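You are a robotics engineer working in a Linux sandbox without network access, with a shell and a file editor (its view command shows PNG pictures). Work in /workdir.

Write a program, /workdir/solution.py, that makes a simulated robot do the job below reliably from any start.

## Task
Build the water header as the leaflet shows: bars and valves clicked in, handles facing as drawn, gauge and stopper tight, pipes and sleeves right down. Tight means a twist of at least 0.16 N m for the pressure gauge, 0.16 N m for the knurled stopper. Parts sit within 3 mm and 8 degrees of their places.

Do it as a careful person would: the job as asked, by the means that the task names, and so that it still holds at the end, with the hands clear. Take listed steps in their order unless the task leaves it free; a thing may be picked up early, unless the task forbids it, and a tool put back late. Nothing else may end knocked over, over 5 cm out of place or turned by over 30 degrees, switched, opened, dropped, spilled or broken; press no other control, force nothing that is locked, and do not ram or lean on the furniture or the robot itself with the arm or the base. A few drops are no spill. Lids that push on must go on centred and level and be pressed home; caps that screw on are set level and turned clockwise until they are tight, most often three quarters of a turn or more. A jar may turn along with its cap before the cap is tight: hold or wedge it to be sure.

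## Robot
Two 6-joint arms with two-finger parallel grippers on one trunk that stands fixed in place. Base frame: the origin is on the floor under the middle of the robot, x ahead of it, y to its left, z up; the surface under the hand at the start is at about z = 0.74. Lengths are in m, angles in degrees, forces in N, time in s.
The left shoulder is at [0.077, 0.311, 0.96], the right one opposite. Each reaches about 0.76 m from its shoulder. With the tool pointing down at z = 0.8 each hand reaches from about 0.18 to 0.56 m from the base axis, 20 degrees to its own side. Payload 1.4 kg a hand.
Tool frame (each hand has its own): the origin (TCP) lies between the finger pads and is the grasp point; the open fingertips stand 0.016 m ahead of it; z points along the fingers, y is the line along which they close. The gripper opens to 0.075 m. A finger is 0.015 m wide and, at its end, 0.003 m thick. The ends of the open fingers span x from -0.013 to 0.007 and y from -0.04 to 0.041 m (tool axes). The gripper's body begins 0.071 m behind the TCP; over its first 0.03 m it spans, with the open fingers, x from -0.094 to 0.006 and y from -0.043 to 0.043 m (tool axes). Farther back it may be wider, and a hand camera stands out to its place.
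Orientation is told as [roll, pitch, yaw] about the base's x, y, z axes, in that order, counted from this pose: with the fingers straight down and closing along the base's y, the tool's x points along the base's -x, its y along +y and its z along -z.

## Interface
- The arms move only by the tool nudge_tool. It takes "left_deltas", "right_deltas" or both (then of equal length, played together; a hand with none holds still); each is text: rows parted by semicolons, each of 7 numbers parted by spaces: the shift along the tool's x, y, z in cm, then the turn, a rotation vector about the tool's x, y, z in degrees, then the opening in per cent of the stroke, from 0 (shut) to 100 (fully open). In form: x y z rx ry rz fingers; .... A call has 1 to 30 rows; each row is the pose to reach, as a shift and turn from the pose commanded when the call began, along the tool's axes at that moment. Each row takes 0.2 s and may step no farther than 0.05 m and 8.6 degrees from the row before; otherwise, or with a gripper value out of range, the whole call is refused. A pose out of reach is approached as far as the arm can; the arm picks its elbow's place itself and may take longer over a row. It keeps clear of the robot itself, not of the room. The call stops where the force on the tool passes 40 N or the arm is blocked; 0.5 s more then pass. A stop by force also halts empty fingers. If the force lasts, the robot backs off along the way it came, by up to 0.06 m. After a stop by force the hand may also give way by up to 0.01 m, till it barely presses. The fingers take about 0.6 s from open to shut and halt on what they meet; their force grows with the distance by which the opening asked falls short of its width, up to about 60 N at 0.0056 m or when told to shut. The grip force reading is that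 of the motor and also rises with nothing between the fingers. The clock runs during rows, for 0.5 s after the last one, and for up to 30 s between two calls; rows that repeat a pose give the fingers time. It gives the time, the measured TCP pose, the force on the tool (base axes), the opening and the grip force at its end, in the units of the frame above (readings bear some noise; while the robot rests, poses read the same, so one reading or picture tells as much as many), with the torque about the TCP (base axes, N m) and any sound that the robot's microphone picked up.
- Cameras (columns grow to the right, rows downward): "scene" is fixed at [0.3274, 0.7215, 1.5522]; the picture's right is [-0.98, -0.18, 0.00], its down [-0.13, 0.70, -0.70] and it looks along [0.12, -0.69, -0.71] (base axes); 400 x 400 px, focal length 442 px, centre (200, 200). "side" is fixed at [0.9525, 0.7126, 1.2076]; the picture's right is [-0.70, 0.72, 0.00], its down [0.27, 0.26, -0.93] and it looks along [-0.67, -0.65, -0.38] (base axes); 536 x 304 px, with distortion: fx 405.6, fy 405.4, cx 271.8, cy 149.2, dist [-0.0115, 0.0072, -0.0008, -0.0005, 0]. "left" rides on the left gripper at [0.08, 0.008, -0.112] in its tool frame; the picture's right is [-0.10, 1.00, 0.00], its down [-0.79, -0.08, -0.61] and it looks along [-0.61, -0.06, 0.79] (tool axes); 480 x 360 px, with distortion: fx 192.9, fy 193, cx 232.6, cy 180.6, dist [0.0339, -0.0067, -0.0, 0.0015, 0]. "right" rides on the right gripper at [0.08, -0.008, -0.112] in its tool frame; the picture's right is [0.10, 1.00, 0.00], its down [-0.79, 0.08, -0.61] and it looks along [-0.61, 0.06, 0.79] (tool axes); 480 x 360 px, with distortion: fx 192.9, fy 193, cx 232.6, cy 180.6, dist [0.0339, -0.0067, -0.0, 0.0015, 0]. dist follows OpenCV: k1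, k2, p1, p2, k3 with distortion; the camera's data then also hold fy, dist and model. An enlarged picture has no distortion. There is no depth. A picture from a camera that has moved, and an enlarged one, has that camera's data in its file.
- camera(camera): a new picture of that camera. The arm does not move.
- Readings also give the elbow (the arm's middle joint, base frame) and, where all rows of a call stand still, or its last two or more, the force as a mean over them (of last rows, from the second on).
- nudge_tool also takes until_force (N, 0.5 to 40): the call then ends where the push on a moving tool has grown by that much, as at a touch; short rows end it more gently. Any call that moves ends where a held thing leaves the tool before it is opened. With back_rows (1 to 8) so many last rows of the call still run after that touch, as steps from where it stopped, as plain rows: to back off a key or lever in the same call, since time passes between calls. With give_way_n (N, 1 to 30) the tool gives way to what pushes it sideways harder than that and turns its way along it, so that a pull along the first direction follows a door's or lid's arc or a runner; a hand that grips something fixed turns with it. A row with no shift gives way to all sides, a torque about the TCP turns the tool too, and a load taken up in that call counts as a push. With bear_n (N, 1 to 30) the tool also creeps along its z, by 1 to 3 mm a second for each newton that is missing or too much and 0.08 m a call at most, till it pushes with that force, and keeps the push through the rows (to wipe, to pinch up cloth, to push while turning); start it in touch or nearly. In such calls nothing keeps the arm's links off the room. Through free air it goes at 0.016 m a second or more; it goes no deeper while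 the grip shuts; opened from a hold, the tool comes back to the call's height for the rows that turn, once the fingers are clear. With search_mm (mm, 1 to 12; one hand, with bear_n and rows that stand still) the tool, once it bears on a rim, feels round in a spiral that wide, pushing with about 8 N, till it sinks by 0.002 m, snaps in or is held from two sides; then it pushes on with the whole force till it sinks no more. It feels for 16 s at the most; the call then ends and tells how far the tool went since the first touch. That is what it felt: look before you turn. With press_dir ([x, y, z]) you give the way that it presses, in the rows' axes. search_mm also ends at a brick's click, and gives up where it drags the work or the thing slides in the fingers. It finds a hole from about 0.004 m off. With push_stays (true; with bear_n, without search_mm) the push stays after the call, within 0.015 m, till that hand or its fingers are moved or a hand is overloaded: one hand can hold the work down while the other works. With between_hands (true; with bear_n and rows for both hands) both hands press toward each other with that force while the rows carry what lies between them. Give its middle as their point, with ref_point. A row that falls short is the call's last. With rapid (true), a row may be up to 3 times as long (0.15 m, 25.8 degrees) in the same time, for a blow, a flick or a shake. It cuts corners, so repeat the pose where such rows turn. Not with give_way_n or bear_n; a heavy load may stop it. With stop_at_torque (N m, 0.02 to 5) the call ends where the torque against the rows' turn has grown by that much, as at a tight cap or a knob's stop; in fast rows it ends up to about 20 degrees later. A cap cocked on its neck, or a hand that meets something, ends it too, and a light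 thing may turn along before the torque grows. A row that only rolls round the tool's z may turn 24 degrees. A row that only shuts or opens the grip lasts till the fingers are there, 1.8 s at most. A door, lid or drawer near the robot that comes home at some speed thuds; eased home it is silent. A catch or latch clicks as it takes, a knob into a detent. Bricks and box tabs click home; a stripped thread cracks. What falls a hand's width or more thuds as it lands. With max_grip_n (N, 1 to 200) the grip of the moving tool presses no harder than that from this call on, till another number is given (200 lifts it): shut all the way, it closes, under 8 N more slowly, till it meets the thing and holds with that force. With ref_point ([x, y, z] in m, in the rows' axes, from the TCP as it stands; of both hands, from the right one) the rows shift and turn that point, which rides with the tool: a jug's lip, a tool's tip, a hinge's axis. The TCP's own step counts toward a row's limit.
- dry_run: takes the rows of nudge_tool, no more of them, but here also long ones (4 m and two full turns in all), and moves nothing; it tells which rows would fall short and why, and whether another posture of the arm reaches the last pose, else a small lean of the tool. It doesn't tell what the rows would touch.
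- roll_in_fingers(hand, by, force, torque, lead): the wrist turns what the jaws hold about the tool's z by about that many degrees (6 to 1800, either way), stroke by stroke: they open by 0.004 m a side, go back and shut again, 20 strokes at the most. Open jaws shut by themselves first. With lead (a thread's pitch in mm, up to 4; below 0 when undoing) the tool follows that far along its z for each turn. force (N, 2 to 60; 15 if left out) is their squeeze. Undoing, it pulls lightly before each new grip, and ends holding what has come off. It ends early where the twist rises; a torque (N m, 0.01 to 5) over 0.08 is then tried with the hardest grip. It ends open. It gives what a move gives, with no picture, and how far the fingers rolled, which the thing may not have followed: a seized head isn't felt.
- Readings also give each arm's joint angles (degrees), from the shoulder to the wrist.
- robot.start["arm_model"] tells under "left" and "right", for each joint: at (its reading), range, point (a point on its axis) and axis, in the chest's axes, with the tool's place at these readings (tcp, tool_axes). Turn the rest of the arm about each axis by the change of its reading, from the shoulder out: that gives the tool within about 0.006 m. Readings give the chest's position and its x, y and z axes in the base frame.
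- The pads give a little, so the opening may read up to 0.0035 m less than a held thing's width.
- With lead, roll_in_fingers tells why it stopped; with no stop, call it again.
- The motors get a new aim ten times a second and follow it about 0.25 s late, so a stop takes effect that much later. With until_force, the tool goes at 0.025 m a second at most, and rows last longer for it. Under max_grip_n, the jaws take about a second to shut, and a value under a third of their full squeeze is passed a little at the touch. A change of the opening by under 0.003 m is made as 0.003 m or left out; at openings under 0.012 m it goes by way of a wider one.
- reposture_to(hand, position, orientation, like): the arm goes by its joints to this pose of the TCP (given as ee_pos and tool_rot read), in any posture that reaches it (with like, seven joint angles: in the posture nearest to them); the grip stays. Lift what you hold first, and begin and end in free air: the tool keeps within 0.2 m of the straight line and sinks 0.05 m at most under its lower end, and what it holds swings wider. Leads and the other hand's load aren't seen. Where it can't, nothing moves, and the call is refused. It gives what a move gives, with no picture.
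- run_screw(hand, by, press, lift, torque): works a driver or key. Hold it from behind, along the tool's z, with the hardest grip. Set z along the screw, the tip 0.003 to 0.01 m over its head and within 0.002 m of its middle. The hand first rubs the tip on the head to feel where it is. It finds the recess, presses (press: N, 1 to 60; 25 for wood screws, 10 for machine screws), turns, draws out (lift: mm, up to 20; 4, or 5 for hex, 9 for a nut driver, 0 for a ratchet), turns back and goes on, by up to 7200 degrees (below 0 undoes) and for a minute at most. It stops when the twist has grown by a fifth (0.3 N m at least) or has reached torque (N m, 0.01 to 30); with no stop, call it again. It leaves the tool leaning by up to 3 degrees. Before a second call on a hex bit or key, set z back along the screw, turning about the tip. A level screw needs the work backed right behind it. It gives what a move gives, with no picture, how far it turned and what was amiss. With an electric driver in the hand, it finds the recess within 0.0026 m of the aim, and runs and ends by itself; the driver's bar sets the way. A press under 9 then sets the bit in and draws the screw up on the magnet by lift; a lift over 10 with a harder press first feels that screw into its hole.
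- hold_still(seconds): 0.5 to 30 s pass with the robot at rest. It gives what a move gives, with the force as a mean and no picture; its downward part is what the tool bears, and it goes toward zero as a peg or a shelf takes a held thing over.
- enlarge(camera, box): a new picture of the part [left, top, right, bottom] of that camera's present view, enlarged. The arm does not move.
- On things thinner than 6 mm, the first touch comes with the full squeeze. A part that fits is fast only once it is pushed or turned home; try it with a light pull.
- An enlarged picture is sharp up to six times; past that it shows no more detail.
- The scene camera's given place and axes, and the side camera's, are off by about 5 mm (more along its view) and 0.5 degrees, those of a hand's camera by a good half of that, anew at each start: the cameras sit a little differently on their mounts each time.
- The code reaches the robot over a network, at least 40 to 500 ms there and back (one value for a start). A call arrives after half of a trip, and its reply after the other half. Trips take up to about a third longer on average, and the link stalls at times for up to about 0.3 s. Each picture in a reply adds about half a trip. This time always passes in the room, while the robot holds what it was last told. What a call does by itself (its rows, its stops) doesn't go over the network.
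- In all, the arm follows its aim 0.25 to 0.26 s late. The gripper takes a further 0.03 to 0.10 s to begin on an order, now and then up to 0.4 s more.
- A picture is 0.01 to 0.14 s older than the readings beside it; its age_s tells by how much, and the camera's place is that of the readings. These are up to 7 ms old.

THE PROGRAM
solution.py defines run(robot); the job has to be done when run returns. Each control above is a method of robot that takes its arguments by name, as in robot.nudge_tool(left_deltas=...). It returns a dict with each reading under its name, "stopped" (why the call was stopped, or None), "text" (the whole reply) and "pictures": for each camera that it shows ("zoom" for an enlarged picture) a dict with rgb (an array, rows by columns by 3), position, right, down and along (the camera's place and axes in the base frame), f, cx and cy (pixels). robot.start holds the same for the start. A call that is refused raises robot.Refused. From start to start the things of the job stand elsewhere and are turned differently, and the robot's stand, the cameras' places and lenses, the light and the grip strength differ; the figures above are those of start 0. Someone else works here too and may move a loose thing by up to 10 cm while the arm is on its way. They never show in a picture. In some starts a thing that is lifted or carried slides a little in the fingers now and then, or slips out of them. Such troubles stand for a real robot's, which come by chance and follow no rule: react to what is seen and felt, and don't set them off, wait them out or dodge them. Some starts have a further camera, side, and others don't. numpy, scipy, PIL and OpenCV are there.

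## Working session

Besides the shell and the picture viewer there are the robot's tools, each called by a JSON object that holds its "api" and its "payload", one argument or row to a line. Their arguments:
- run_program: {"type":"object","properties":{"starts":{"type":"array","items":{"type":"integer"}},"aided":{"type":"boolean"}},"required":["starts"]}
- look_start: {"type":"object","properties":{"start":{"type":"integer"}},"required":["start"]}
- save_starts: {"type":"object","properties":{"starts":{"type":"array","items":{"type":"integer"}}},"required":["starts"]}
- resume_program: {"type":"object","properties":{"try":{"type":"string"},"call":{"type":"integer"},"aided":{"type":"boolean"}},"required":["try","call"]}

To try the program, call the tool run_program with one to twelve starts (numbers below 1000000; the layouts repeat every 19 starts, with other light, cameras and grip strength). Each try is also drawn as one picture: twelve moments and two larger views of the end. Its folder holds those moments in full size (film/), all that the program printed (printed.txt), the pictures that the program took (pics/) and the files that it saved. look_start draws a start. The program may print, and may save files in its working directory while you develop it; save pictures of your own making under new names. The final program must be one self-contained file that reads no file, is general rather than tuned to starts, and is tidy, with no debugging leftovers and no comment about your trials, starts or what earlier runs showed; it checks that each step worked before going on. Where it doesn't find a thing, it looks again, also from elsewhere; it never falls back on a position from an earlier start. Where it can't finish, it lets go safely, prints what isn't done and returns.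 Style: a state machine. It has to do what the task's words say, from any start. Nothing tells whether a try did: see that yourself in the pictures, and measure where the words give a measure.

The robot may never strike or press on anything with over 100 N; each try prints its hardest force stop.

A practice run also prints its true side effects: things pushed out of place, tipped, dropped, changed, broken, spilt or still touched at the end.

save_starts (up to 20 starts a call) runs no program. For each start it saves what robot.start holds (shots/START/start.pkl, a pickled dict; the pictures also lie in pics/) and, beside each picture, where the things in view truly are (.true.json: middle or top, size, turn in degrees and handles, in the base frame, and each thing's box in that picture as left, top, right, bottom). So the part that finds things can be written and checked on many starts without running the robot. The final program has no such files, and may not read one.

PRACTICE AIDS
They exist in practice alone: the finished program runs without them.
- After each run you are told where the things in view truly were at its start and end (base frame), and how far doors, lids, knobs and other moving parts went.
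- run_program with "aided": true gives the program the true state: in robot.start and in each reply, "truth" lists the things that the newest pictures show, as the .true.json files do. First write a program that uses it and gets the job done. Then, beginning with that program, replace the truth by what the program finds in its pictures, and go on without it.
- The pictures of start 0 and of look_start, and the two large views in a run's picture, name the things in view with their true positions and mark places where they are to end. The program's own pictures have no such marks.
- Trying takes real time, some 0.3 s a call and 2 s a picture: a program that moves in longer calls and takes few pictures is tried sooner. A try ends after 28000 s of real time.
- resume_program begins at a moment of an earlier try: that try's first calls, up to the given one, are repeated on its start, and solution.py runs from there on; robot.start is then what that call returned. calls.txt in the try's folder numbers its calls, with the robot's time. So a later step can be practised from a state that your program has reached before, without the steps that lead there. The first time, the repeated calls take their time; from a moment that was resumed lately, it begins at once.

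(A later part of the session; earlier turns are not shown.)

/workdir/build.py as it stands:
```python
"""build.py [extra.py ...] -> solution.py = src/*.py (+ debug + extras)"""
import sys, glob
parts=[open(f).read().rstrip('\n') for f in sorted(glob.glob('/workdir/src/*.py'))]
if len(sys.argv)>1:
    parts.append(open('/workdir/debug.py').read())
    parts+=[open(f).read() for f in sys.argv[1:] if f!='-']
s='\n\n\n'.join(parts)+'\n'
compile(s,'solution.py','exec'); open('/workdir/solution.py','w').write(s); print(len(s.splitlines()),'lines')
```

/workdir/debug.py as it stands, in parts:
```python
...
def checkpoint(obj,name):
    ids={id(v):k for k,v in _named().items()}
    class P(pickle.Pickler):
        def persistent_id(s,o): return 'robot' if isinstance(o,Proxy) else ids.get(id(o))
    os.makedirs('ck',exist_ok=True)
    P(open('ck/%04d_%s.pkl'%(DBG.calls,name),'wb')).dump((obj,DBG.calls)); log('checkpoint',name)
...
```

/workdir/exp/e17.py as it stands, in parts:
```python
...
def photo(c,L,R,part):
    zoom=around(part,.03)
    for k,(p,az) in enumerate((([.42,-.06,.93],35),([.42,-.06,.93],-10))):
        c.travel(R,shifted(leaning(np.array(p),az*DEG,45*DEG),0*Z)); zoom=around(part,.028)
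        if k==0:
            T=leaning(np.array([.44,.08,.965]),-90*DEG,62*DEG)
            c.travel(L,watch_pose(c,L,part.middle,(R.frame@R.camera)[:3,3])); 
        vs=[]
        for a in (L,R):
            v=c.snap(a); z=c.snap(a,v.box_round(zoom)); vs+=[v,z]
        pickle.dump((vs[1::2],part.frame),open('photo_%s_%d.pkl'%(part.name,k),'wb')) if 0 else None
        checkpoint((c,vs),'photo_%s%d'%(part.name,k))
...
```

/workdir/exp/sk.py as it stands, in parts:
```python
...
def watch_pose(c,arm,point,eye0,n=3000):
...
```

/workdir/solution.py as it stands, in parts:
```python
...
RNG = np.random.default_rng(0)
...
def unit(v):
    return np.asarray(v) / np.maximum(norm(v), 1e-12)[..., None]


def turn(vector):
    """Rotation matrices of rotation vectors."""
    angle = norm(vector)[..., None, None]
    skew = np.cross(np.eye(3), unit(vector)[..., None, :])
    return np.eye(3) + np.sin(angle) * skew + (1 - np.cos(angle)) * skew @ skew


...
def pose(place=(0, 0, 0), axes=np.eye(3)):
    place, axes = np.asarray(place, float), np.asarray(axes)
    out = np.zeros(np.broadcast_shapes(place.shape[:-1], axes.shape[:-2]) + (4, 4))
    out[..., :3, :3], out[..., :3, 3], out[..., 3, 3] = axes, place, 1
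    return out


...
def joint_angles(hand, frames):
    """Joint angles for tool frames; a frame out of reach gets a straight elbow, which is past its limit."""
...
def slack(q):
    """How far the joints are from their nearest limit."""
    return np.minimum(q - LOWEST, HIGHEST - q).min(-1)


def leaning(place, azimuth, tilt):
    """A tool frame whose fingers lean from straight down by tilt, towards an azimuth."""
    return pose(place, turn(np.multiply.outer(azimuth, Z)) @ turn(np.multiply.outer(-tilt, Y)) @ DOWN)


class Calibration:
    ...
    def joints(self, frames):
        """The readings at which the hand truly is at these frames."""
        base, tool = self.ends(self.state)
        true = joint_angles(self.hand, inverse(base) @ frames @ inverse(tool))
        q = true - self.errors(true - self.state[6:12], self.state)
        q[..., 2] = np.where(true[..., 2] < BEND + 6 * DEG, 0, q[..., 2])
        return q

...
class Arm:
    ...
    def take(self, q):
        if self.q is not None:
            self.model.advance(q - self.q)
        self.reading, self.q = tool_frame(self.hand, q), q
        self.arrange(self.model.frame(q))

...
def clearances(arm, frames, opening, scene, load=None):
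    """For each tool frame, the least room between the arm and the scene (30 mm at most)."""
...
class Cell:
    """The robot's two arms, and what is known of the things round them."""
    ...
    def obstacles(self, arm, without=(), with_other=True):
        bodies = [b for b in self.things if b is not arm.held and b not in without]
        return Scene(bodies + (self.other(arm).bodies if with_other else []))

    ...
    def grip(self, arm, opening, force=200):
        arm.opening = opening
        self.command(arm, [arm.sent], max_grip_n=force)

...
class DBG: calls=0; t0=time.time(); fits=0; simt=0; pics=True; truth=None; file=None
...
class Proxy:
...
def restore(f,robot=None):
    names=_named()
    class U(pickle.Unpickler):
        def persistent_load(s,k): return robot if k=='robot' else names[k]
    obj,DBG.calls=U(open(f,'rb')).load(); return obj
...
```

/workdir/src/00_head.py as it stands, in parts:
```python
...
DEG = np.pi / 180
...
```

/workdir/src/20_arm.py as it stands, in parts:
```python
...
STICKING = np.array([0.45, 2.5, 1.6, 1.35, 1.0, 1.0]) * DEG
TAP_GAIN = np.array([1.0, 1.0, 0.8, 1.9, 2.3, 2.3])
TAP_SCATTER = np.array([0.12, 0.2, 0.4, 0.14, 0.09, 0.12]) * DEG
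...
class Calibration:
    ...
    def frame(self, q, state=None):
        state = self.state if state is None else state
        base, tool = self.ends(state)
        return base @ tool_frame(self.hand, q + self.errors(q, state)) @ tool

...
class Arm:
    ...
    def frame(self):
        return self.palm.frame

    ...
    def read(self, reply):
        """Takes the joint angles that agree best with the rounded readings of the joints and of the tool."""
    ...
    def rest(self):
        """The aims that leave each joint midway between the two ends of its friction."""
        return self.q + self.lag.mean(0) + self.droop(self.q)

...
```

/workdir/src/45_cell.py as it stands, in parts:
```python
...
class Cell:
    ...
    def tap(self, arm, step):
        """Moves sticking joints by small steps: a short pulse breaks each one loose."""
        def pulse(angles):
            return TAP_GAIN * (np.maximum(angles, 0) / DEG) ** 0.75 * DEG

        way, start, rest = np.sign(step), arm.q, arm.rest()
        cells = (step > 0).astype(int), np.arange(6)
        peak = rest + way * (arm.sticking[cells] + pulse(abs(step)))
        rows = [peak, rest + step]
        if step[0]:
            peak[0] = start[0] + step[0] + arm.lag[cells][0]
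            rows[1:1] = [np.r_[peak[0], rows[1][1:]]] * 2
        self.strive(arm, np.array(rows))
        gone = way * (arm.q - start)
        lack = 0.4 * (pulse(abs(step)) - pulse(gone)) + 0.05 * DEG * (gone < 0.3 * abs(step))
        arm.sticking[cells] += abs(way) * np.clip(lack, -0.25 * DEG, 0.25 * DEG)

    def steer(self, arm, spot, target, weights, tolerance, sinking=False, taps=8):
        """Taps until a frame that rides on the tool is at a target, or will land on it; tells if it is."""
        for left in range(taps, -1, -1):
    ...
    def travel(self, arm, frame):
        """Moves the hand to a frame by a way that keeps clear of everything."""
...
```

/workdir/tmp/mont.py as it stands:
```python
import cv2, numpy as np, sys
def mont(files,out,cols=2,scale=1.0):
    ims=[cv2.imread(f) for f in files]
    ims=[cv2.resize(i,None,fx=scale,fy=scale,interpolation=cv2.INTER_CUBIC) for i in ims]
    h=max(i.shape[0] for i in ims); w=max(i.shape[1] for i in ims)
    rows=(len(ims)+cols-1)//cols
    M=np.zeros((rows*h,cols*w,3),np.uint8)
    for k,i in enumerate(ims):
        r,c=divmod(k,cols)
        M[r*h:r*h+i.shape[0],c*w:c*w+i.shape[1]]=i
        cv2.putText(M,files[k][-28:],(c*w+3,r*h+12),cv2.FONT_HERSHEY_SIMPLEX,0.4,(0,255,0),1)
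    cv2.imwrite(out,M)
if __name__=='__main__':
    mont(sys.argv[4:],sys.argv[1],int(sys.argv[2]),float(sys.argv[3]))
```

{"api": "resume_program", "payload": {
  "try": "018_start17",
  "call": 76,
  "aided": true
}}

```text
start 17: the program crashed; ended at 121 s after 19 calls; force stops 0; side effects: mf gauge is still touched; mf gauge does not stay where it was left; picture: runs/032_start17/film.png
truly, at the start (base frame, m): blue pipe stub middle [0.524, 0.539, 0.796], turned -82.0 degrees; copper sleeve middle [0.389, -0.329, 0.764], turned -91.0 degrees; blue pipe stub middle [0.53, 0.49, 0.796], turned -82.0 degrees; copper sleeve middle [0.391, -0.279, 0.764], turned -91.0 degrees; blue pipe stub middle [0.537, 0.44, 0.796], turned -82.0 degrees; copper sleeve middle [0.392, -0.229, 0.764], turned -91.0 degrees; red pipe stub middle [0.543, 0.391, 0.796], turned -82.0 degrees; copper sleeve middle [0.393, -0.179, 0.764], turned -91.0 degrees; red pipe stub middle [0.55, 0.341, 0.796], turned -82.0 degrees; copper sleeve middle [0.394, -0.129, 0.764], turned -91.0 degrees; cold water bar middle [0.389, 0.289, 0.77], turned 75.0 degrees; blue handled valve middle [0.463, -0.131, 0.778], turned -91.0 degrees; blue handled valve middle [0.462, -0.181, 0.778], turned -91.0 degrees; blue handled valve middle [0.461, -0.231, 0.778], turned -91.0 degrees; hot water bar middle [0.462, 0.431, 0.777], turned -82.0 degrees; red handled valve middle [0.459, -0.281, 0.778], turned -91.0 degrees
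truly, at the end (base frame, m): blue pipe stub middle [0.524, 0.539, 0.796], turned -82.0 degrees; copper sleeve middle [0.389, -0.329, 0.764], turned -91.0 degrees; blue pipe stub middle [0.53, 0.49, 0.796], turned -82.0 degrees; copper sleeve middle [0.39, -0.279, 0.764], turned -91.0 degrees; blue pipe stub middle [0.537, 0.44, 0.796], turned -82.0 degrees; copper sleeve middle [0.392, -0.229, 0.764], turned -91.0 degrees; red pipe stub middle [0.543, 0.391, 0.796], turned -82.0 degrees; copper sleeve middle [0.393, -0.179, 0.764], turned -91.0 degrees; red pipe stub middle [0.55, 0.341, 0.796], turned -82.0 degrees; copper sleeve middle [0.394, -0.129, 0.764], turned -91.0 degrees; cold water bar middle [0.389, 0.289, 0.77], turned 77.0 degrees; blue handled valve middle [0.463, -0.131, 0.778], turned -91.0 degrees; blue handled valve middle [0.462, -0.181, 0.778], turned -91.0 degrees; blue handled valve middle [0.461, -0.231, 0.778], turned -91.0 degrees; hot water bar middle [0.602, 0.098, 0.803], turned -90.0 degrees; red handled valve middle [0.459, -0.281, 0.778], turned -91.0 degrees
Traceback (most recent call last):
  File "solution.py", line 1500, in run
    pick(c,R,g,best_grip(c,R,g,(0,0,32),(30,40),4,.044),.044,30,weight=.8); photo(c,L,R,g)
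                                                                            ~~~~~^^^^^^^^^
  File "solution.py", line 1487, in photo
    c.travel(L,watch_pose(c,L,part.middle,(R.frame@R.camera)[:3,3]));
    ~~~~~~~~^^^^^^^^^^^^^^^^^^^^^^^^^^^^^^^^^^^^^^^^^^^^^^^^^^^^^^^^
  File "solution.py", line 1173, in travel
    path = Router(arm, self.obstacles(arm)).route(arm.q, arm.model.joints(frame))
                                                         ~~~~~~~~~~~~~~~~^^^^^^^
  File "solution.py", line 488, in joints
    true = joint_angles(self.hand, inverse(base) @ frames @ inverse(tool))
                                   ~~~~~~~~~~~~~~^~~~~~~~
ValueError: matmul: Input operand 1 does not have enough dimensions (has 0, gufunc core with signature (n?,k),(k,m?)->(n?,m?) requires 1)
```

```bash
cd /workdir && ./L 032; ls runs/032_start17/pics runs/032_start17/fit; cat runs/032_start17/calls.txt | tail -8
```

```text
[78 100s r4] grip (12, 40) 0.00745380949229002
[81 106s r10]    fit r [ 1.3 -0.  -0.2] mm [0.1 0.  0.3] deg sup 0.73/1142 0.1s
[82 106s r10]    fit r [0.4 0.1 0.1] mm [-0.  -0.  -0.1] deg sup 0.82/309 0.0s
[83 108s r12] settle [ 1.8 -1.5 -2.7] mm [-0.2  0.  -0.1] deg
[84 109s r13]    tap [ 0.19 -0.56  0.    0.77  0.    0.  ] got [-0.27 -0.14  0.01  0.52  0.05 -0.14]
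[84 109s r13] settle [ 0.7 -3.7 -2.7] mm [-0.4  0.4 -0.3] deg
[85 110s r14]    tap [ 0.39 -0.42  0.    0.23  0.    0.  ] got [-0.   -0.09 -0.    0.8   0.02  0.02]
[85 110s r14] settle [-1.8 -4.5 -3.6] mm [-0.6  1.  -0.3] deg
[86 111s r14]    tap [ 0.39 -0.33  0.   -0.54  0.    0.  ] got [ 0.01 -0.8   0.02 -0.2   0.01  0.01]
[86 111s r14] settle [ 1.2 -3.7  3.3] mm [-0.3  0.1 -0.3] deg
[87 112s r15]    tap [ 0.39  0.48  0.   -0.38  0.    0.  ] got [ 0.01  0.31 -0.   -0.6   0.01 -0.  ]
[87 112s r15] settle [ 2.4 -3.4  2.1] mm [-0.3 -0.2 -0.3] deg
[88 113s r16]    tap [0.39 0.17 0.   0.21 0.   0.  ] got [-0.    0.14  0.01 -0.02 -0.03 -0.04]
[88 113s r16] settle [ 2.  -3.4  0.9] mm [-0.3 -0.1 -0.3] deg
[89 114s r17]    tap [0.39 0.   0.   0.22 0.   0.  ] got [ 0.09 -0.06  0.06  0.33 -0.01  0.  ]
[91 116s r22] gripped 0.0466 [ 0.5 -2.6  0.5] mm [0.  0.3 0. ] deg
[93 118s r26]    fit r [-0.9  1.6 -2.4] mm [0.  0.4 0.3] deg held 0.79 sup 0.72/1105 0.1s
[94 118s r27]    fit r [-0.1 -0.3  0.2] mm [-0.  -0.1 -0.1] deg held 0.84 sup 0.87/241 0.0s
[94 118s r27] grasp vs plan [ 1.2 -0.6 -0.9] mm [-0.4  0.2  0. ] deg F [ 0.   1.2 -3.8]
runs/032_start17/fit:
0081_0.jpg
0082_0.jpg
0093_0.jpg
0094_0.jpg

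runs/032_start17/pics:
098_left.json
098_left.png
104_right.json
104_right.png
105_zoom.json
105_zoom.png
118_right.json
118_right.png
119_zoom.json
119_zoom.png
88 112.9 s nudge_tool
89 113.9 s nudge_tool
90 115.5 s nudge_tool
91 116.4 s nudge_tool
92 118.0 s nudge_tool
93 118.1 s camera
94 118.5 s enlarge
95 121.2 s nudge_tool
```

```bash
cd /workdir/runs/032_start17 && python /workdir/tmp/mont.py /workdir/tmp/m.png 2 1.5 pics/105_zoom.png pics/119_zoom.png fit/0093_0.jpg fit/0094_0.jpg
```

```text
(no output)
```

View /workdir/tmp/m.png

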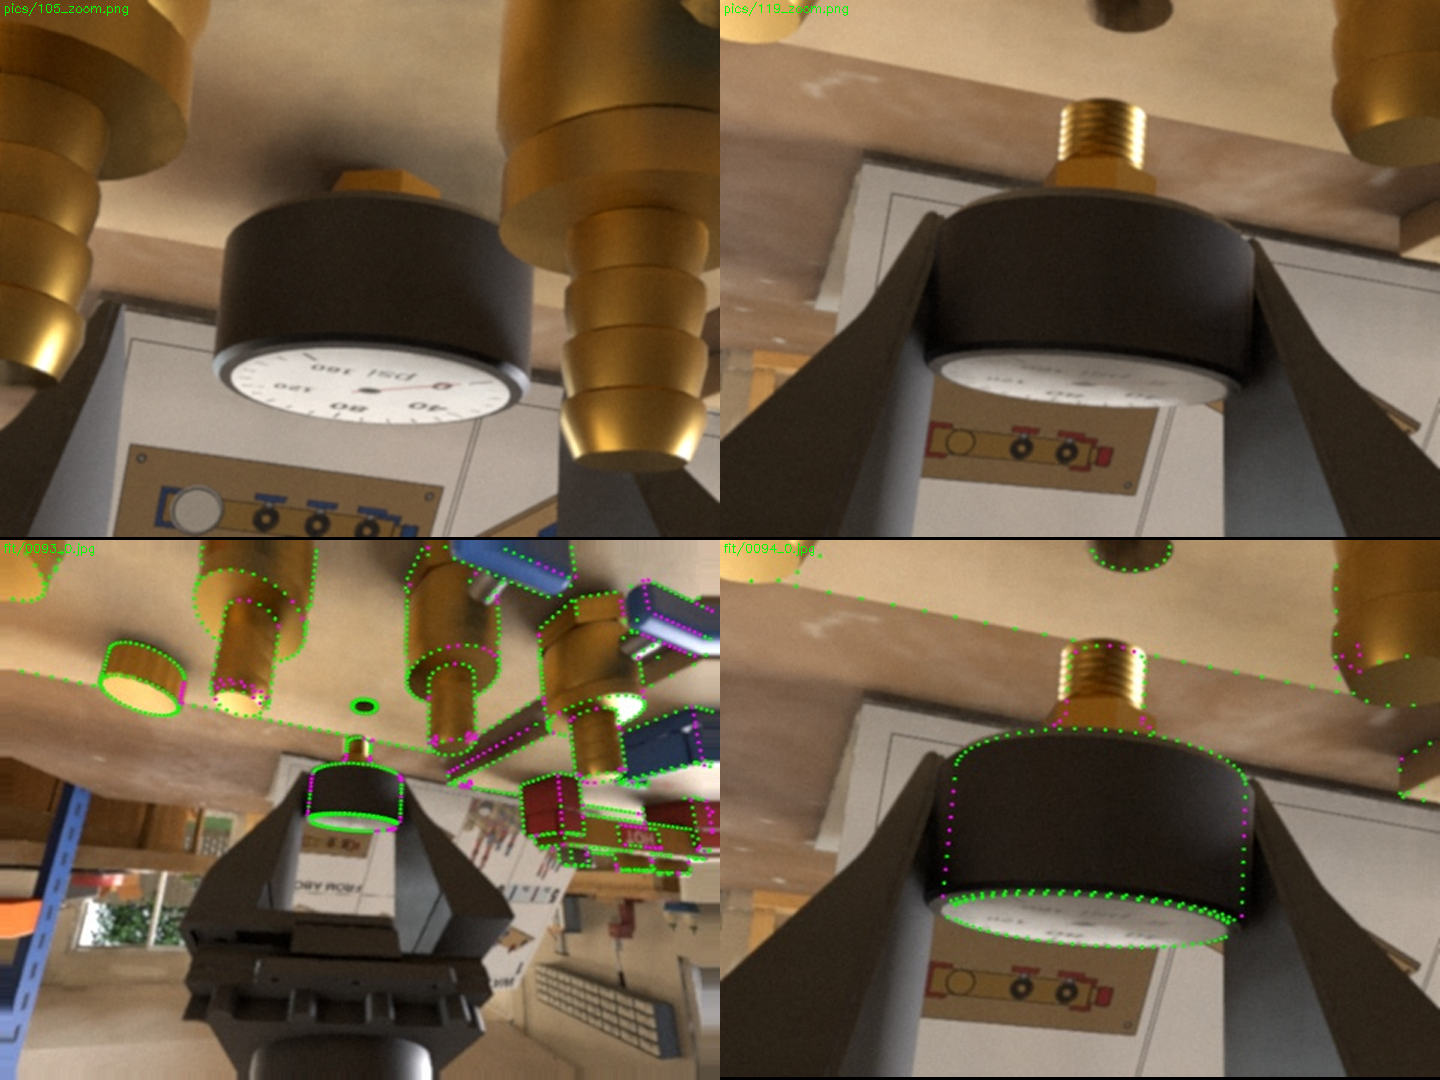

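```bash
cd /workdir && python - <<'EOF'
import re
s=open('src/45_cell.py').read()
s=s.replace("peak[0] = start[0] + step[0] + arm.lag[cells][0]","peak[0] = rest[0] + step[0] + way[0] * arm.sticking[cells][0]")
s=s.replace("""        arm.sticking[cells] += abs(way) * np.clip(lack, -0.25 * DEG, 0.25 * DEG)
""","""        arm.sticking[cells] += abs(way) * np.clip(lack, -0.25 * DEG, 0.25 * DEG)
        slip = (arm.q - start) * (1 - abs(way)) * [0, 1, 1, 1, 0.5, 0.5]
        arm.lag -= np.clip(slip, -0.3 * DEG, 0.3 * DEG) * (abs(slip) > 0.1 * DEG)
""")
open('src/45_cell.py','w').write(s)
s=open('src/20_arm.py').read()
s=s.replace("TAP_GAIN = np.array([1.0, 1.0, 0.8, 1.9, 2.3, 2.3])","TAP_GAIN = np.array([1.0, 1.0, 0.8, 1.4, 2.3, 2.3])")
open('src/20_arm.py','w').write(s)
s=open('exp/e17.py').read()
s=s.replace("(([.42,-.06,.93],35),([.42,-.06,.93],-10))","(([.40,0,.85],35),([.40,0,.85],0))")
s=s.replace("c.travel(L,watch_pose(c,L,part.middle,(R.frame@R.camera)[:3,3])); ","c.travel(L,watch_pose(c,L,part.middle,(R.frame@R.camera)[:3,3],20000))")
s=s.replace("weight=.8); photo","weight=.8); checkpoint(c,'gauge'); photo")
open('exp/e17.py','w').write(s)
EOF
python build.py exp/s17.py exp/sk.py exp/e17.py
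```

```text
1510 lines
```

{"api": "resume_program", "payload": {
  "try": "018_start17",
  "call": 76,
  "aided": true
}}

```text
start 17: the program crashed; ended at 122 s after 19 calls; force stops 0; side effects: mf gauge is still touched; picture: runs/033_start17/film.png
truly, at the start (base frame, m): blue pipe stub middle [0.524, 0.539, 0.796], turned -82.0 degrees; copper sleeve middle [0.389, -0.329, 0.764], turned -91.0 degrees; blue pipe stub middle [0.53, 0.49, 0.796], turned -82.0 degrees; copper sleeve middle [0.391, -0.279, 0.764], turned -91.0 degrees; blue pipe stub middle [0.537, 0.44, 0.796], turned -82.0 degrees; copper sleeve middle [0.392, -0.229, 0.764], turned -91.0 degrees; red pipe stub middle [0.543, 0.391, 0.796], turned -82.0 degrees; copper sleeve middle [0.393, -0.179, 0.764], turned -91.0 degrees; red pipe stub middle [0.55, 0.341, 0.796], turned -82.0 degrees; copper sleeve middle [0.394, -0.129, 0.764], turned -91.0 degrees; cold water bar middle [0.389, 0.289, 0.77], turned 75.0 degrees; blue handled valve middle [0.463, -0.131, 0.778], turned -91.0 degrees; blue handled valve middle [0.462, -0.181, 0.778], turned -91.0 degrees; blue handled valve middle [0.461, -0.231, 0.778], turned -91.0 degrees; hot water bar middle [0.462, 0.431, 0.777], turned -82.0 degrees; red handled valve middle [0.459, -0.281, 0.778], turned -91.0 degrees
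truly, at the end (base frame, m): blue pipe stub middle [0.524, 0.539, 0.796], turned -82.0 degrees; copper sleeve middle [0.389, -0.329, 0.764], turned -91.0 degrees; blue pipe stub middle [0.53, 0.49, 0.796], turned -82.0 degrees; copper sleeve middle [0.39, -0.279, 0.764], turned -91.0 degrees; blue pipe stub middle [0.537, 0.44, 0.796], turned -82.0 degrees; copper sleeve middle [0.392, -0.229, 0.764], turned -91.0 degrees; red pipe stub middle [0.543, 0.391, 0.796], turned -82.0 degrees; copper sleeve middle [0.393, -0.179, 0.764], turned -91.0 degrees; red pipe stub middle [0.55, 0.341, 0.796], turned -82.0 degrees; copper sleeve middle [0.394, -0.129, 0.764], turned -91.0 degrees; cold water bar middle [0.389, 0.289, 0.77], turned 77.0 degrees; blue handled valve middle [0.463, -0.131, 0.778], turned -91.0 degrees; blue handled valve middle [0.462, -0.181, 0.778], turned -91.0 degrees; blue handled valve middle [0.461, -0.231, 0.778], turned -91.0 degrees; hot water bar middle [0.602, 0.098, 0.803], turned -90.0 degrees; red handled valve middle [0.459, -0.281, 0.778], turned -91.0 degrees
Traceback (most recent call last):
  File "solution.py", line 1502, in run
    pick(c,R,g,best_grip(c,R,g,(0,0,32),(30,40),4,.044),.044,30,weight=.8); checkpoint(c,'gauge'); photo(c,L,R,g)
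                                                                                                   ~~~~~^^^^^^^^^
  File "solution.py", line 1489, in photo
    c.travel(L,watch_pose(c,L,part.middle,(R.frame@R.camera)[:3,3],20000))
    ~~~~~~~~^^^^^^^^^^^^^^^^^^^^^^^^^^^^^^^^^^^^^^^^^^^^^^^^^^^^^^^^^^^^^^
  File "solution.py", line 1175, in travel
    path = Router(arm, self.obstacles(arm)).route(arm.q, arm.model.joints(frame))
                                                         ~~~~~~~~~~~~~~~~^^^^^^^
  File "solution.py", line 488, in joints
    true = joint_angles(self.hand, inverse(base) @ frames @ inverse(tool))
                                   ~~~~~~~~~~~~~~^~~~~~~~
ValueError: matmul: Input operand 1 does not have enough dimensions (has 0, gufunc core with signature (n?,k),(k,m?)->(n?,m?) requires 1)
```

```bash
cd /workdir && ./L 033; ls runs/033_start17/pics | grep png | tr '\n' ' '
```

```text
[78 100s r4] grip (12, 40) 0.00745380949229002
[81 106s r8]    fit r [ 1.1  0.3 -0.1] mm [0.1 0.  0.3] deg sup 0.75/1144 0.1s
[82 106s r9]    fit r [0.5 0.1 0. ] mm [ 0.  -0.1 -0.2] deg sup 0.84/304 0.0s
[83 108s r11] settle [ 1.4 -1.6 -2.1] mm [-0.3 -0.1 -0. ] deg
[84 109s r12]    tap [ 0.16 -0.43  0.    0.58  0.    0.  ] got [-0.02 -0.14 -0.05  0.22  0.18  0.03]
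[84 109s r12] settle [ 1.5 -2.3 -1.1] mm [-0.5 -0.1 -0.2] deg
[85 110s r12]    tap [ 0.2  -0.28  0.    0.44 -0.25  0.  ] got [-0.09 -0.   -0.05  1.06 -0.16 -0.  ]
[85 110s r12] settle [-1.9 -3.5 -3.1] mm [-0.6  0.9 -0.2] deg
[86 111s r13]    tap [ 0.27 -0.27  0.   -0.53  0.    0.  ] got [-0.02 -0.53  0.04 -0.39  0.06  0.  ]
[86 111s r13] settle [ 1.  -3.1  1.9] mm [-0.4  0.1 -0.2] deg
[87 112s r14]    tap [ 0.3   0.26  0.   -0.22  0.    0.  ] got [-0.08  0.22 -0.03 -0.17  0.04  0.01]
[87 112s r14] settle [ 1.3 -3.8  0.6] mm [-0.4  0.1 -0.3] deg
[88 113s r15]    tap [ 0.38  0.    0.    0.   -0.21  0.  ] got [ 0.09 -0.04  0.06  0.01 -0.04 -0.  ]
[88 113s r15] settle [ 0.9 -3.6  0.6] mm [-0.4  0.1 -0.3] deg
[89 114s r16]    tap [ 0.36  0.08  0.   -0.1   0.    0.  ] got [ 0.07  0.38 -0.05 -0.36 -0.02 -0.01]
[91 116s r21] gripped 0.0466 [ 1.2 -1.9 -1.3] mm [0.1 0.1 0. ] deg
[93 118s r25]    fit r [-1.1  1.4 -2.3] mm [0.  0.4 0.4] deg held 0.80 sup 0.73/1079 0.1s
[94 118s r26]    fit r [-0.1 -0.3  0. ] mm [-0.1 -0.1 -0.1] deg held 0.84 sup 0.88/242 0.0s
[94 118s r26] grasp vs plan [ 2.8 -0.2 -3.2] mm [-0.7 -0.1  0. ] deg F [-0.8  0.8 -4.4]
[94 118s r26] checkpoint gauge
098_left.png 104_right.png 105_zoom.png 118_right.png 119_zoom.png 
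```

```bash
cd /workdir && cat > tmp/t1.py <<'EOF'
src=open('/workdir/solution.py').read(); exec(src)
os.chdir('/workdir/tmp')
c=restore('/workdir/runs/033_start17/ck/0094_gauge.pkl'); L,R=c.arms
for a in c.arms: print(a.hand,'lag',a.lag/DEG,'stick',a.sticking/DEG,'q',a.q/DEG)
R.take(R.model.joints(leaning(np.array([.4,0,.85]),35*DEG,45*DEG)))
point=R.held.middle; eye0=(R.frame@R.camera)[:3,3]; arm=L; n=20000
az=RNG.uniform(-np.pi,np.pi,n); tilt=RNG.uniform(35,88,n)*DEG; d=RNG.uniform(.17,.36,n)
T=leaning(np.zeros(3),az,tilt)@pose(np.zeros(3),turn(np.outer(RNG.normal(size=n)*30*DEG,Z)))
ray=T[:,:3,:3]@unit(np.array([-.25,0,1])); T[:,:3,3]=point-ray*d[:,None]-T[:,:3,:3]@arm.camera[:3,3]
q=arm.model.joints(T); cross=abs(np.cross(ray,unit((point-eye0)*[1,1,0]))[:,2])
cost=np.where(slack(q)>8*DEG,d/.15+3*(1-cross)+.3*abs(q[:,4:]).sum(1),np.inf); print(np.isfinite(cost).sum()); best=np.argsort(cost)[:150]
room=clearances(arm,T[best],.075,c.obstacles(arm)); print(np.sort(room)[::-1][:20]*1000, d[best][:20])
EOF
python tmp/t1.py
```

```text
left lag [[-0.21 -2.06 -0.97 -1.25 -0.71 -0.74]
 [ 0.47  0.89  1.15  0.9   0.58  0.42]] stick [[0.45 2.5  1.6  1.35 1.   1.  ]
 [0.45 2.5  1.6  1.35 1.   1.  ]] q [ 0.88  8.66 96.7  52.78  2.4  -0.78]
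right lag [[-0.42 -1.73 -0.72 -0.56 -0.7  -0.55]
 [ 0.42  0.69  1.06  0.85  0.55  0.68]] stick [[0.45 2.5  1.6  1.35 1.   1.  ]
 [0.45 2.5  1.6  1.35 1.   1.  ]] q [ 13.96  34.41 107.49  -3.58   2.7    3.35]
5532
[24.41 20.28 19.21 15.75 14.4  10.58 10.54 10.    8.77  7.62  7.59  7.53  7.43  7.25  6.97  6.35  5.75  5.48  4.85  4.54] [0.17 0.18 0.18 0.17 0.18 0.17 0.18 0.18 0.18 0.18 0.17 0.17 0.18 0.18 0.17 0.19 0.19 0.17 0.18 0.18]
```

View /workdir/runs/033_start17/film.png

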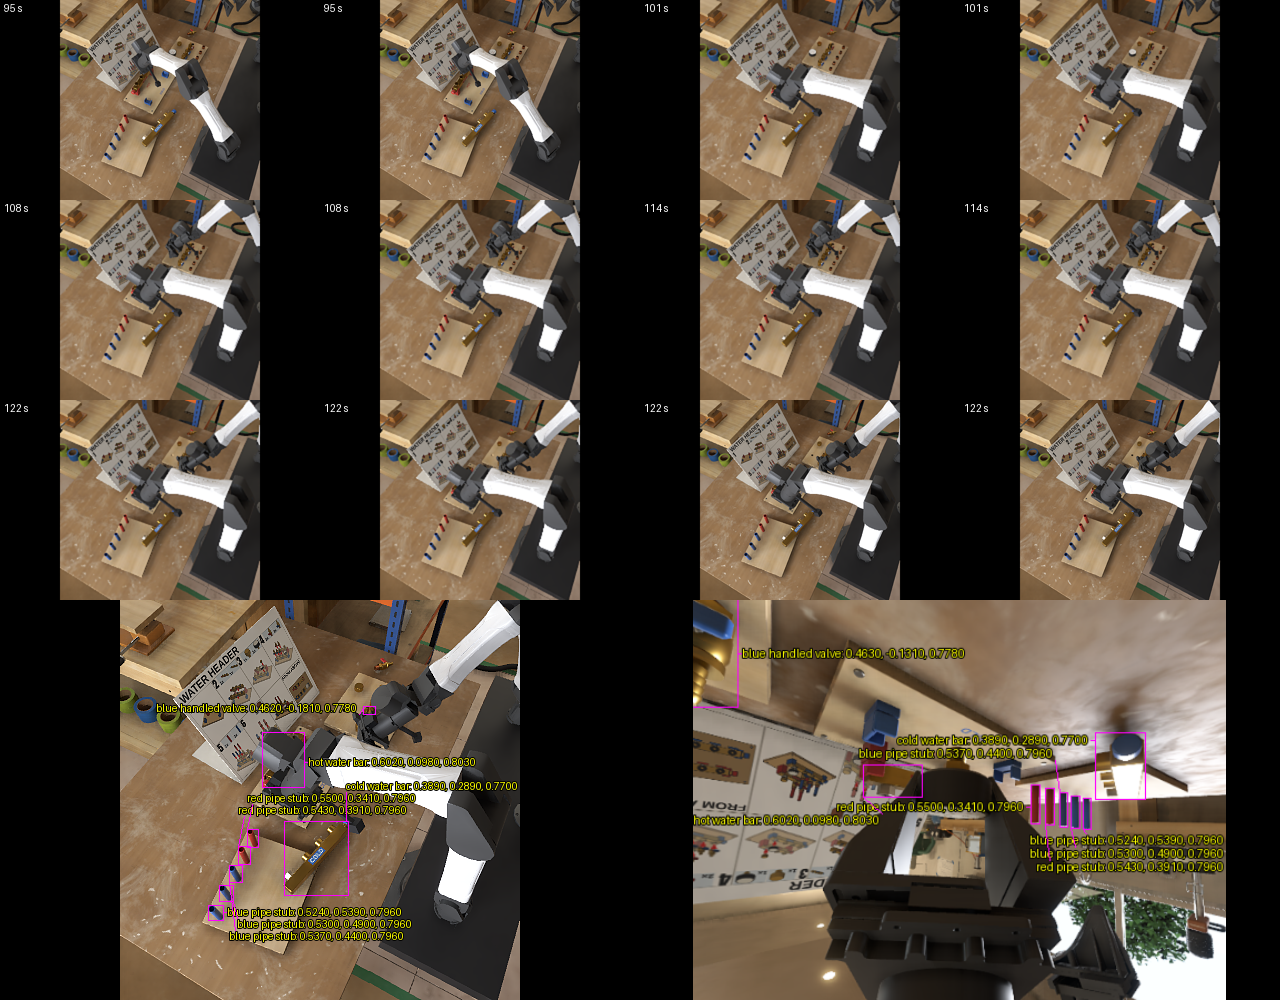

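```bash
cd /workdir && df -h . | tail -1
cat > exp/e18.py <<'EOF'
SURVEY=((.40,.10,1.00,-15,10),(.28,.13,1.02,-20,-5),(.28,.36,1.02,0,-5),(.40,.42,.97,-60,25),(.43,.44,1.0,8,10),(.54,.36,.98,5,25),(.42,.30,1.0,0,10),(.42,.17,.97,50,25),(.52,.12,.98,-20,25))
def run(robot):
    robot=Proxy(robot); c=Cell(robot); rec=[]
    def shot(arm,tag,box=None):
        p=robot.camera(camera=arm.hand)['pictures'][arm.hand] if box is None else robot.enlarge(camera=arm.hand,box=box)['pictures']['zoom']
        p=dict(p); p['rgb']=cv2.imencode('.png',np.asarray(p['rgb'],'u1'))[1]; rec.append((tag,arm.hand,p,arm.width,DBG.truth))
    for arm in c.arms:
        s=1 if arm.hand=='left' else -1
        for i,(x,y,z,a,t) in enumerate(SURVEY):
            c.travel(arm,leaning(np.array([x,s*y,z]),s*a*DEG,t*DEG))
            if i==0:
                for w in(.035,.075): c.grip(arm,w); shot(arm,'fingers',[130,100,340,258])
            shot(arm,'survey')
        if s==1:
            c.travel(arm,leaning(np.array([.50,.08,1.03]),0,55*DEG)); shot(arm,'leaflet'); shot(arm,'leafzoom',[110,0,370,195])
        c.travel(arm,leaning(np.array([.27,s*.44,1.0]),s*25*DEG,0))
    start={k:v for k,v in robot.start.items() if k not in('pictures',)}
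    pickle.dump((start,rec),open('rec.pkl','wb'))
EOF
python build.py exp/e18.py && python - <<'EOF'
exec(open('/workdir/solution.py').read())
for x,y,z,a,t in SURVEY+((.5,.08,1.03,0,55),(.27,.44,1,25,0)):
    q=joint_angles('left',leaning(np.array([x,y,z]),a*DEG,t*DEG)); print((q/DEG).round(),(slack(q)/DEG).round())
EOF
```

```text
/dev/vda        252G  2.1G   80G   3% /
1319 lines
[-30.  29.  62.  79.  -3. -15.] 9.0
[-35.  16.  79.  91.   1. -15.] -3.0
[12.  5. 92. 89. -1. 12.] -1.0
[24. 18. 86. 74. 25. 84.] 14.0
[20. 30. 61. 79.  2. 12.] 9.0
[ 7. 35. 59. 61.  1.  2.] 27.0
[ 0. 20. 75. 75. -0.  0.] 13.0
[-24.  20.  82.  70. -24. -73.] 18.0
[-21.  39.  54.  63.  -1.  -1.] 25.0
[-34.  15.  90.  25. -27. -21.] 61.0
[32.  5. 95. 80. -0.  7.] 8.0
```

```bash
cd /workdir && sed -i 's/(.28,.13,1.02,-20,-5),(.28,.36,1.02,0,-5)/(.27,.13,1.0,-25,2),(.27,.36,1.0,0,2)/' exp/e18.py && python build.py exp/e18.py && python - <<'EOF'
exec(open('/workdir/solution.py').read())
for x,y,z,a,t in SURVEY[1:3]:
    q=joint_angles('left',leaning(np.array([x,y,z]),a*DEG,t*DEG)); print((q/DEG).round(),(slack(q)/DEG).round())
EOF
```

```text
1319 lines
[-37.   7.  92.  79.  -0. -12.] 9.0
[ 14.  -4. 104.  78.   0.  14.] 10.0
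```

{"api": "run_program", "payload": {
  "starts": [19,20,21,22],
  "aided": true
}}

```text
start 19: the program ran to its end; ended at 72 s after 51 calls; force stops 0; side effects: none; picture: runs/034_start19/film.png
truly, at the start (base frame, m): blue pipe stub middle [0.454, 0.39, 0.796], turned -82.0 degrees; copper sleeve middle [0.349, -0.457, 0.764], turned -96.0 degrees; blue pipe stub middle [0.461, 0.34, 0.796], turned -82.0 degrees; copper sleeve middle [0.354, -0.407, 0.764], turned -96.0 degrees; blue pipe stub middle [0.468, 0.291, 0.796], turned -82.0 degrees; copper sleeve middle [0.359, -0.357, 0.764], turned -96.0 degrees; red pipe stub middle [0.475, 0.241, 0.796], turned -82.0 degrees; copper sleeve middle [0.364, -0.308, 0.764], turned -96.0 degrees; red pipe stub middle [0.482, 0.192, 0.796], turned -82.0 degrees; copper sleeve middle [0.369, -0.258, 0.764], turned -96.0 degrees; cold water bar middle [0.235, 0.232, 0.763], turned 138.0 degrees; blue handled valve middle [0.488, -0.188, 0.76], turned -3.0 degrees; blue handled valve middle [0.433, -0.315, 0.778], turned -96.0 degrees; blue handled valve middle [0.428, -0.364, 0.778], turned -96.0 degrees; hot water bar middle [0.404, 0.194, 0.77], turned -66.0 degrees; red handled valve middle [0.423, -0.414, 0.778], turned -96.0 degrees
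truly, at the end (base frame, m): blue pipe stub middle [0.454, 0.39, 0.796], turned -82.0 degrees; copper sleeve middle [0.349, -0.457, 0.764], turned -96.0 degrees; blue pipe stub middle [0.461, 0.34, 0.796], turned -82.0 degrees; copper sleeve middle [0.354, -0.407, 0.764], turned -96.0 degrees; blue pipe stub middle [0.468, 0.291, 0.796], turned -82.0 degrees; copper sleeve middle [0.359, -0.357, 0.764], turned -96.0 degrees; red pipe stub middle [0.475, 0.241, 0.796], turned -82.0 degrees; copper sleeve middle [0.364, -0.308, 0.764], turned -96.0 degrees; red pipe stub middle [0.482, 0.192, 0.796], turned -82.0 degrees; copper sleeve middle [0.369, -0.258, 0.764], turned -96.0 degrees; cold water bar middle [0.235, 0.232, 0.763], turned 138.0 degrees; blue handled valve middle [0.488, -0.188, 0.76], turned -3.0 degrees; blue handled valve middle [0.433, -0.315, 0.778], turned -96.0 degrees; blue handled valve middle [0.428, -0.364, 0.778], turned -96.0 degrees; hot water bar middle [0.404, 0.194, 0.77], turned -66.0 degrees; red handled valve middle [0.423, -0.414, 0.778], turned -96.0 degrees

start 20: the program ran to its end; ended at 79 s after 51 calls; force stops 0; side effects: none; picture: runs/034_start20/film.png
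truly, at the start (base frame, m): blue pipe stub middle [0.575, 0.45, 0.796], turned -90.0 degrees; copper sleeve middle [0.444, -0.407, 0.749], turned -28.0 degrees; blue pipe stub middle [0.575, 0.4, 0.796], turned -90.0 degrees; copper sleeve middle [0.425, -0.32, 0.764], turned -90.0 degrees; blue pipe stub middle [0.575, 0.35, 0.796], turned -90.0 degrees; copper sleeve middle [0.425, -0.27, 0.764], turned -90.0 degrees; red pipe stub middle [0.575, 0.3, 0.796], turned -90.0 degrees; copper sleeve middle [0.425, -0.22, 0.764], turned -90.0 degrees; red pipe stub middle [0.575, 0.25, 0.796], turned -90.0 degrees; copper sleeve middle [0.468, -0.128, 0.748], turned 88.0 degrees; cold water bar middle [0.352, 0.253, 0.754], turned 113.0 degrees; blue handled valve middle [0.494, -0.17, 0.778], turned -90.0 degrees; blue handled valve middle [0.494, -0.22, 0.778], turned -90.0 degrees; blue handled valve middle [0.494, -0.27, 0.778], turned -90.0 degrees; hot water bar middle [0.497, 0.174, 0.768], turned 105.0 degrees; red handled valve middle [0.494, -0.32, 0.778], turned -90.0 degrees
truly, at the end (base frame, m): blue pipe stub middle [0.575, 0.45, 0.796], turned -90.0 degrees; copper sleeve middle [0.444, -0.407, 0.749], turned -28.0 degrees; blue pipe stub middle [0.575, 0.4, 0.796], turned -90.0 degrees; copper sleeve middle [0.425, -0.32, 0.764], turned -90.0 degrees; blue pipe stub middle [0.575, 0.35, 0.796], turned -90.0 degrees; copper sleeve middle [0.425, -0.27, 0.764], turned -90.0 degrees; red pipe stub middle [0.575, 0.3, 0.796], turned -90.0 degrees; copper sleeve middle [0.425, -0.22, 0.764], turned -90.0 degrees; red pipe stub middle [0.575, 0.25, 0.796], turned -90.0 degrees; copper sleeve middle [0.468, -0.128, 0.748], turned 88.0 degrees;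 cold water bar middle [0.352, 0.253, 0.754], turned 113.0 degrees; blue handled valve middle [0.494, -0.17, 0.778], turned -90.0 degrees; blue handled valve middle [0.494, -0.22, 0.778], turned -90.0 degrees; blue handled valve middle [0.494, -0.27, 0.778], turned -90.0 degrees; hot water bar middle [0.497, 0.174, 0.768], turned 105.0 degrees; red handled valve middle [0.494, -0.32, 0.778], turned -90.0 degrees

start 21: the program ran to its end; ended at 79 s after 51 calls; force stops 0; side effects: none; picture: runs/034_start21/film.png
truly, at the start (base frame, m): blue pipe stub middle [0.604, 0.375, 0.796], turned -108.0 degrees; copper sleeve middle [0.439, -0.449, 0.764], turned -89.0 degrees; blue pipe stub middle [0.589, 0.327, 0.796], turned -108.0 degrees; copper sleeve middle [0.438, -0.399, 0.764], turned -89.0 degrees; blue pipe stub middle [0.574, 0.28, 0.796], turned -108.0 degrees; copper sleeve middle [0.437, -0.349, 0.764], turned -89.0 degrees; red pipe stub middle [0.558, 0.232, 0.796], turned -108.0 degrees; copper sleeve middle [0.436, -0.299, 0.764], turned -89.0 degrees; red pipe stub middle [0.543, 0.185, 0.796], turned -108.0 degrees; copper sleeve middle [0.435, -0.249, 0.764], turned -89.0 degrees; cold water bar middle [0.33, 0.308, 0.763], turned -58.0 degrees; blue handled valve middle [0.542, -0.174, 0.774], turned -162.0 degrees; blue handled valve middle [0.505, -0.297, 0.778], turned -89.0 degrees; blue handled valve middle [0.506, -0.347, 0.778], turned -89.0 degrees; hot water bar middle [0.503, 0.304, 0.777], turned -108.0 degrees; red handled valve middle [0.507, -0.397, 0.778], turned -89.0 degrees
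truly, at the end (base frame, m): blue pipe stub middle [0.604, 0.375, 0.796], turned -108.0 degrees; copper sleeve middle [0.439, -0.449, 0.764], turned -89.0 degrees; blue pipe stub middle [0.589, 0.327, 0.796], turned -108.0 degrees; copper sleeve middle [0.438, -0.399, 0.764], turned -89.0 degrees; blue pipe stub middle [0.574, 0.28, 0.796], turned -108.0 degrees; copper sleeve middle [0.437, -0.349, 0.764], turned -89.0 degrees; red pipe stub middle [0.558, 0.232, 0.796], turned -108.0 degrees; copper sleeve middle [0.436, -0.299, 0.764], turned -89.0 degrees; red pipe stub middle [0.543, 0.185, 0.796], turned -108.0 degrees; copper sleeve middle [0.435, -0.249, 0.764], turned -89.0 degrees; cold water bar middle [0.33, 0.308, 0.763], turned -58.0 degrees; blue handled valve middle [0.542, -0.174, 0.774], turned -162.0 degrees; blue handled valve middle [0.505, -0.297, 0.778], turned -89.0 degrees; blue handled valve middle [0.506, -0.347, 0.778], turned -89.0 degrees; hot water bar middle [0.503, 0.304, 0.777], turned -108.0 degrees; red handled valve middle [0.507, -0.397, 0.778], turned -89.0 degrees

start 22: the program ran to its end; ended at 83 s after 51 calls; force stops 0; side effects: none; picture: runs/034_start22/film.png
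truly, at the start (base frame, m): blue pipe stub middle [0.546, 0.499, 0.796], turned -79.0 degrees; copper sleeve middle [0.368, -0.386, 0.764], turned -99.0 degrees; blue pipe stub middle [0.556, 0.45, 0.796], turned -79.0 degrees; copper sleeve middle [0.375, -0.336, 0.764], turned -99.0 degrees; blue pipe stub middle [0.565, 0.401, 0.796], turned -79.0 degrees; copper sleeve middle [0.383, -0.287, 0.764], turned -99.0 degrees; red pipe stub middle [0.574, 0.352, 0.796], turned -79.0 degrees; copper sleeve middle [0.4, -0.209, 0.764], turned -91.0 degrees; red pipe stub middle [0.584, 0.303, 0.796], turned -79.0 degrees; copper sleeve middle [0.495, -0.042, 0.76], turned 164.0 degrees; cold water bar middle [0.369, 0.259, 0.76], turned -65.0 degrees; blue handled valve middle [0.467, -0.199, 0.778], turned -99.0 degrees; blue handled valve middle [0.459, -0.248, 0.778], turned -99.0 degrees; blue handled valve middle [0.451, -0.297, 0.778], turned -99.0 degrees; hot water bar middle [0.491, 0.388, 0.777], turned -79.0 degrees; red handled valve middle [0.443, -0.347, 0.778], turned -99.0 degrees
truly, at the end (base frame, m): blue pipe stub middle [0.546, 0.499, 0.796], turned -79.0 degrees; copper sleeve middle [0.368, -0.386, 0.764], turned -99.0 degrees; blue pipe stub middle [0.556, 0.45, 0.796], turned -79.0 degrees; copper sleeve middle [0.375, -0.336, 0.764], turned -99.0 degrees; blue pipe stub middle [0.565, 0.401, 0.796], turned -79.0 degrees; copper sleeve middle [0.383, -0.287, 0.764], turned -99.0 degrees; red pipe stub middle [0.574, 0.352, 0.796], turned -79.0 degrees; copper sleeve middle [0.4, -0.209, 0.764], turned -91.0 degrees; red pipe stub middle [0.584, 0.303, 0.796], turned -79.0 degrees; copper sleeve middle [0.495, -0.042, 0.76], turned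 164.0 degrees; cold water bar middle [0.369, 0.259, 0.76], turned -65.0 degrees; blue handled valve middle [0.467, -0.199, 0.778], turned -99.0 degrees; blue handled valve middle [0.459, -0.248, 0.778], turned -99.0 degrees; blue handled valve middle [0.451, -0.297, 0.778], turned -99.0 degrees; hot water bar middle [0.491, 0.388, 0.777], turned -79.0 degrees; red handled valve middle [0.443, -0.347, 0.778], turned -99.0 degrees
```

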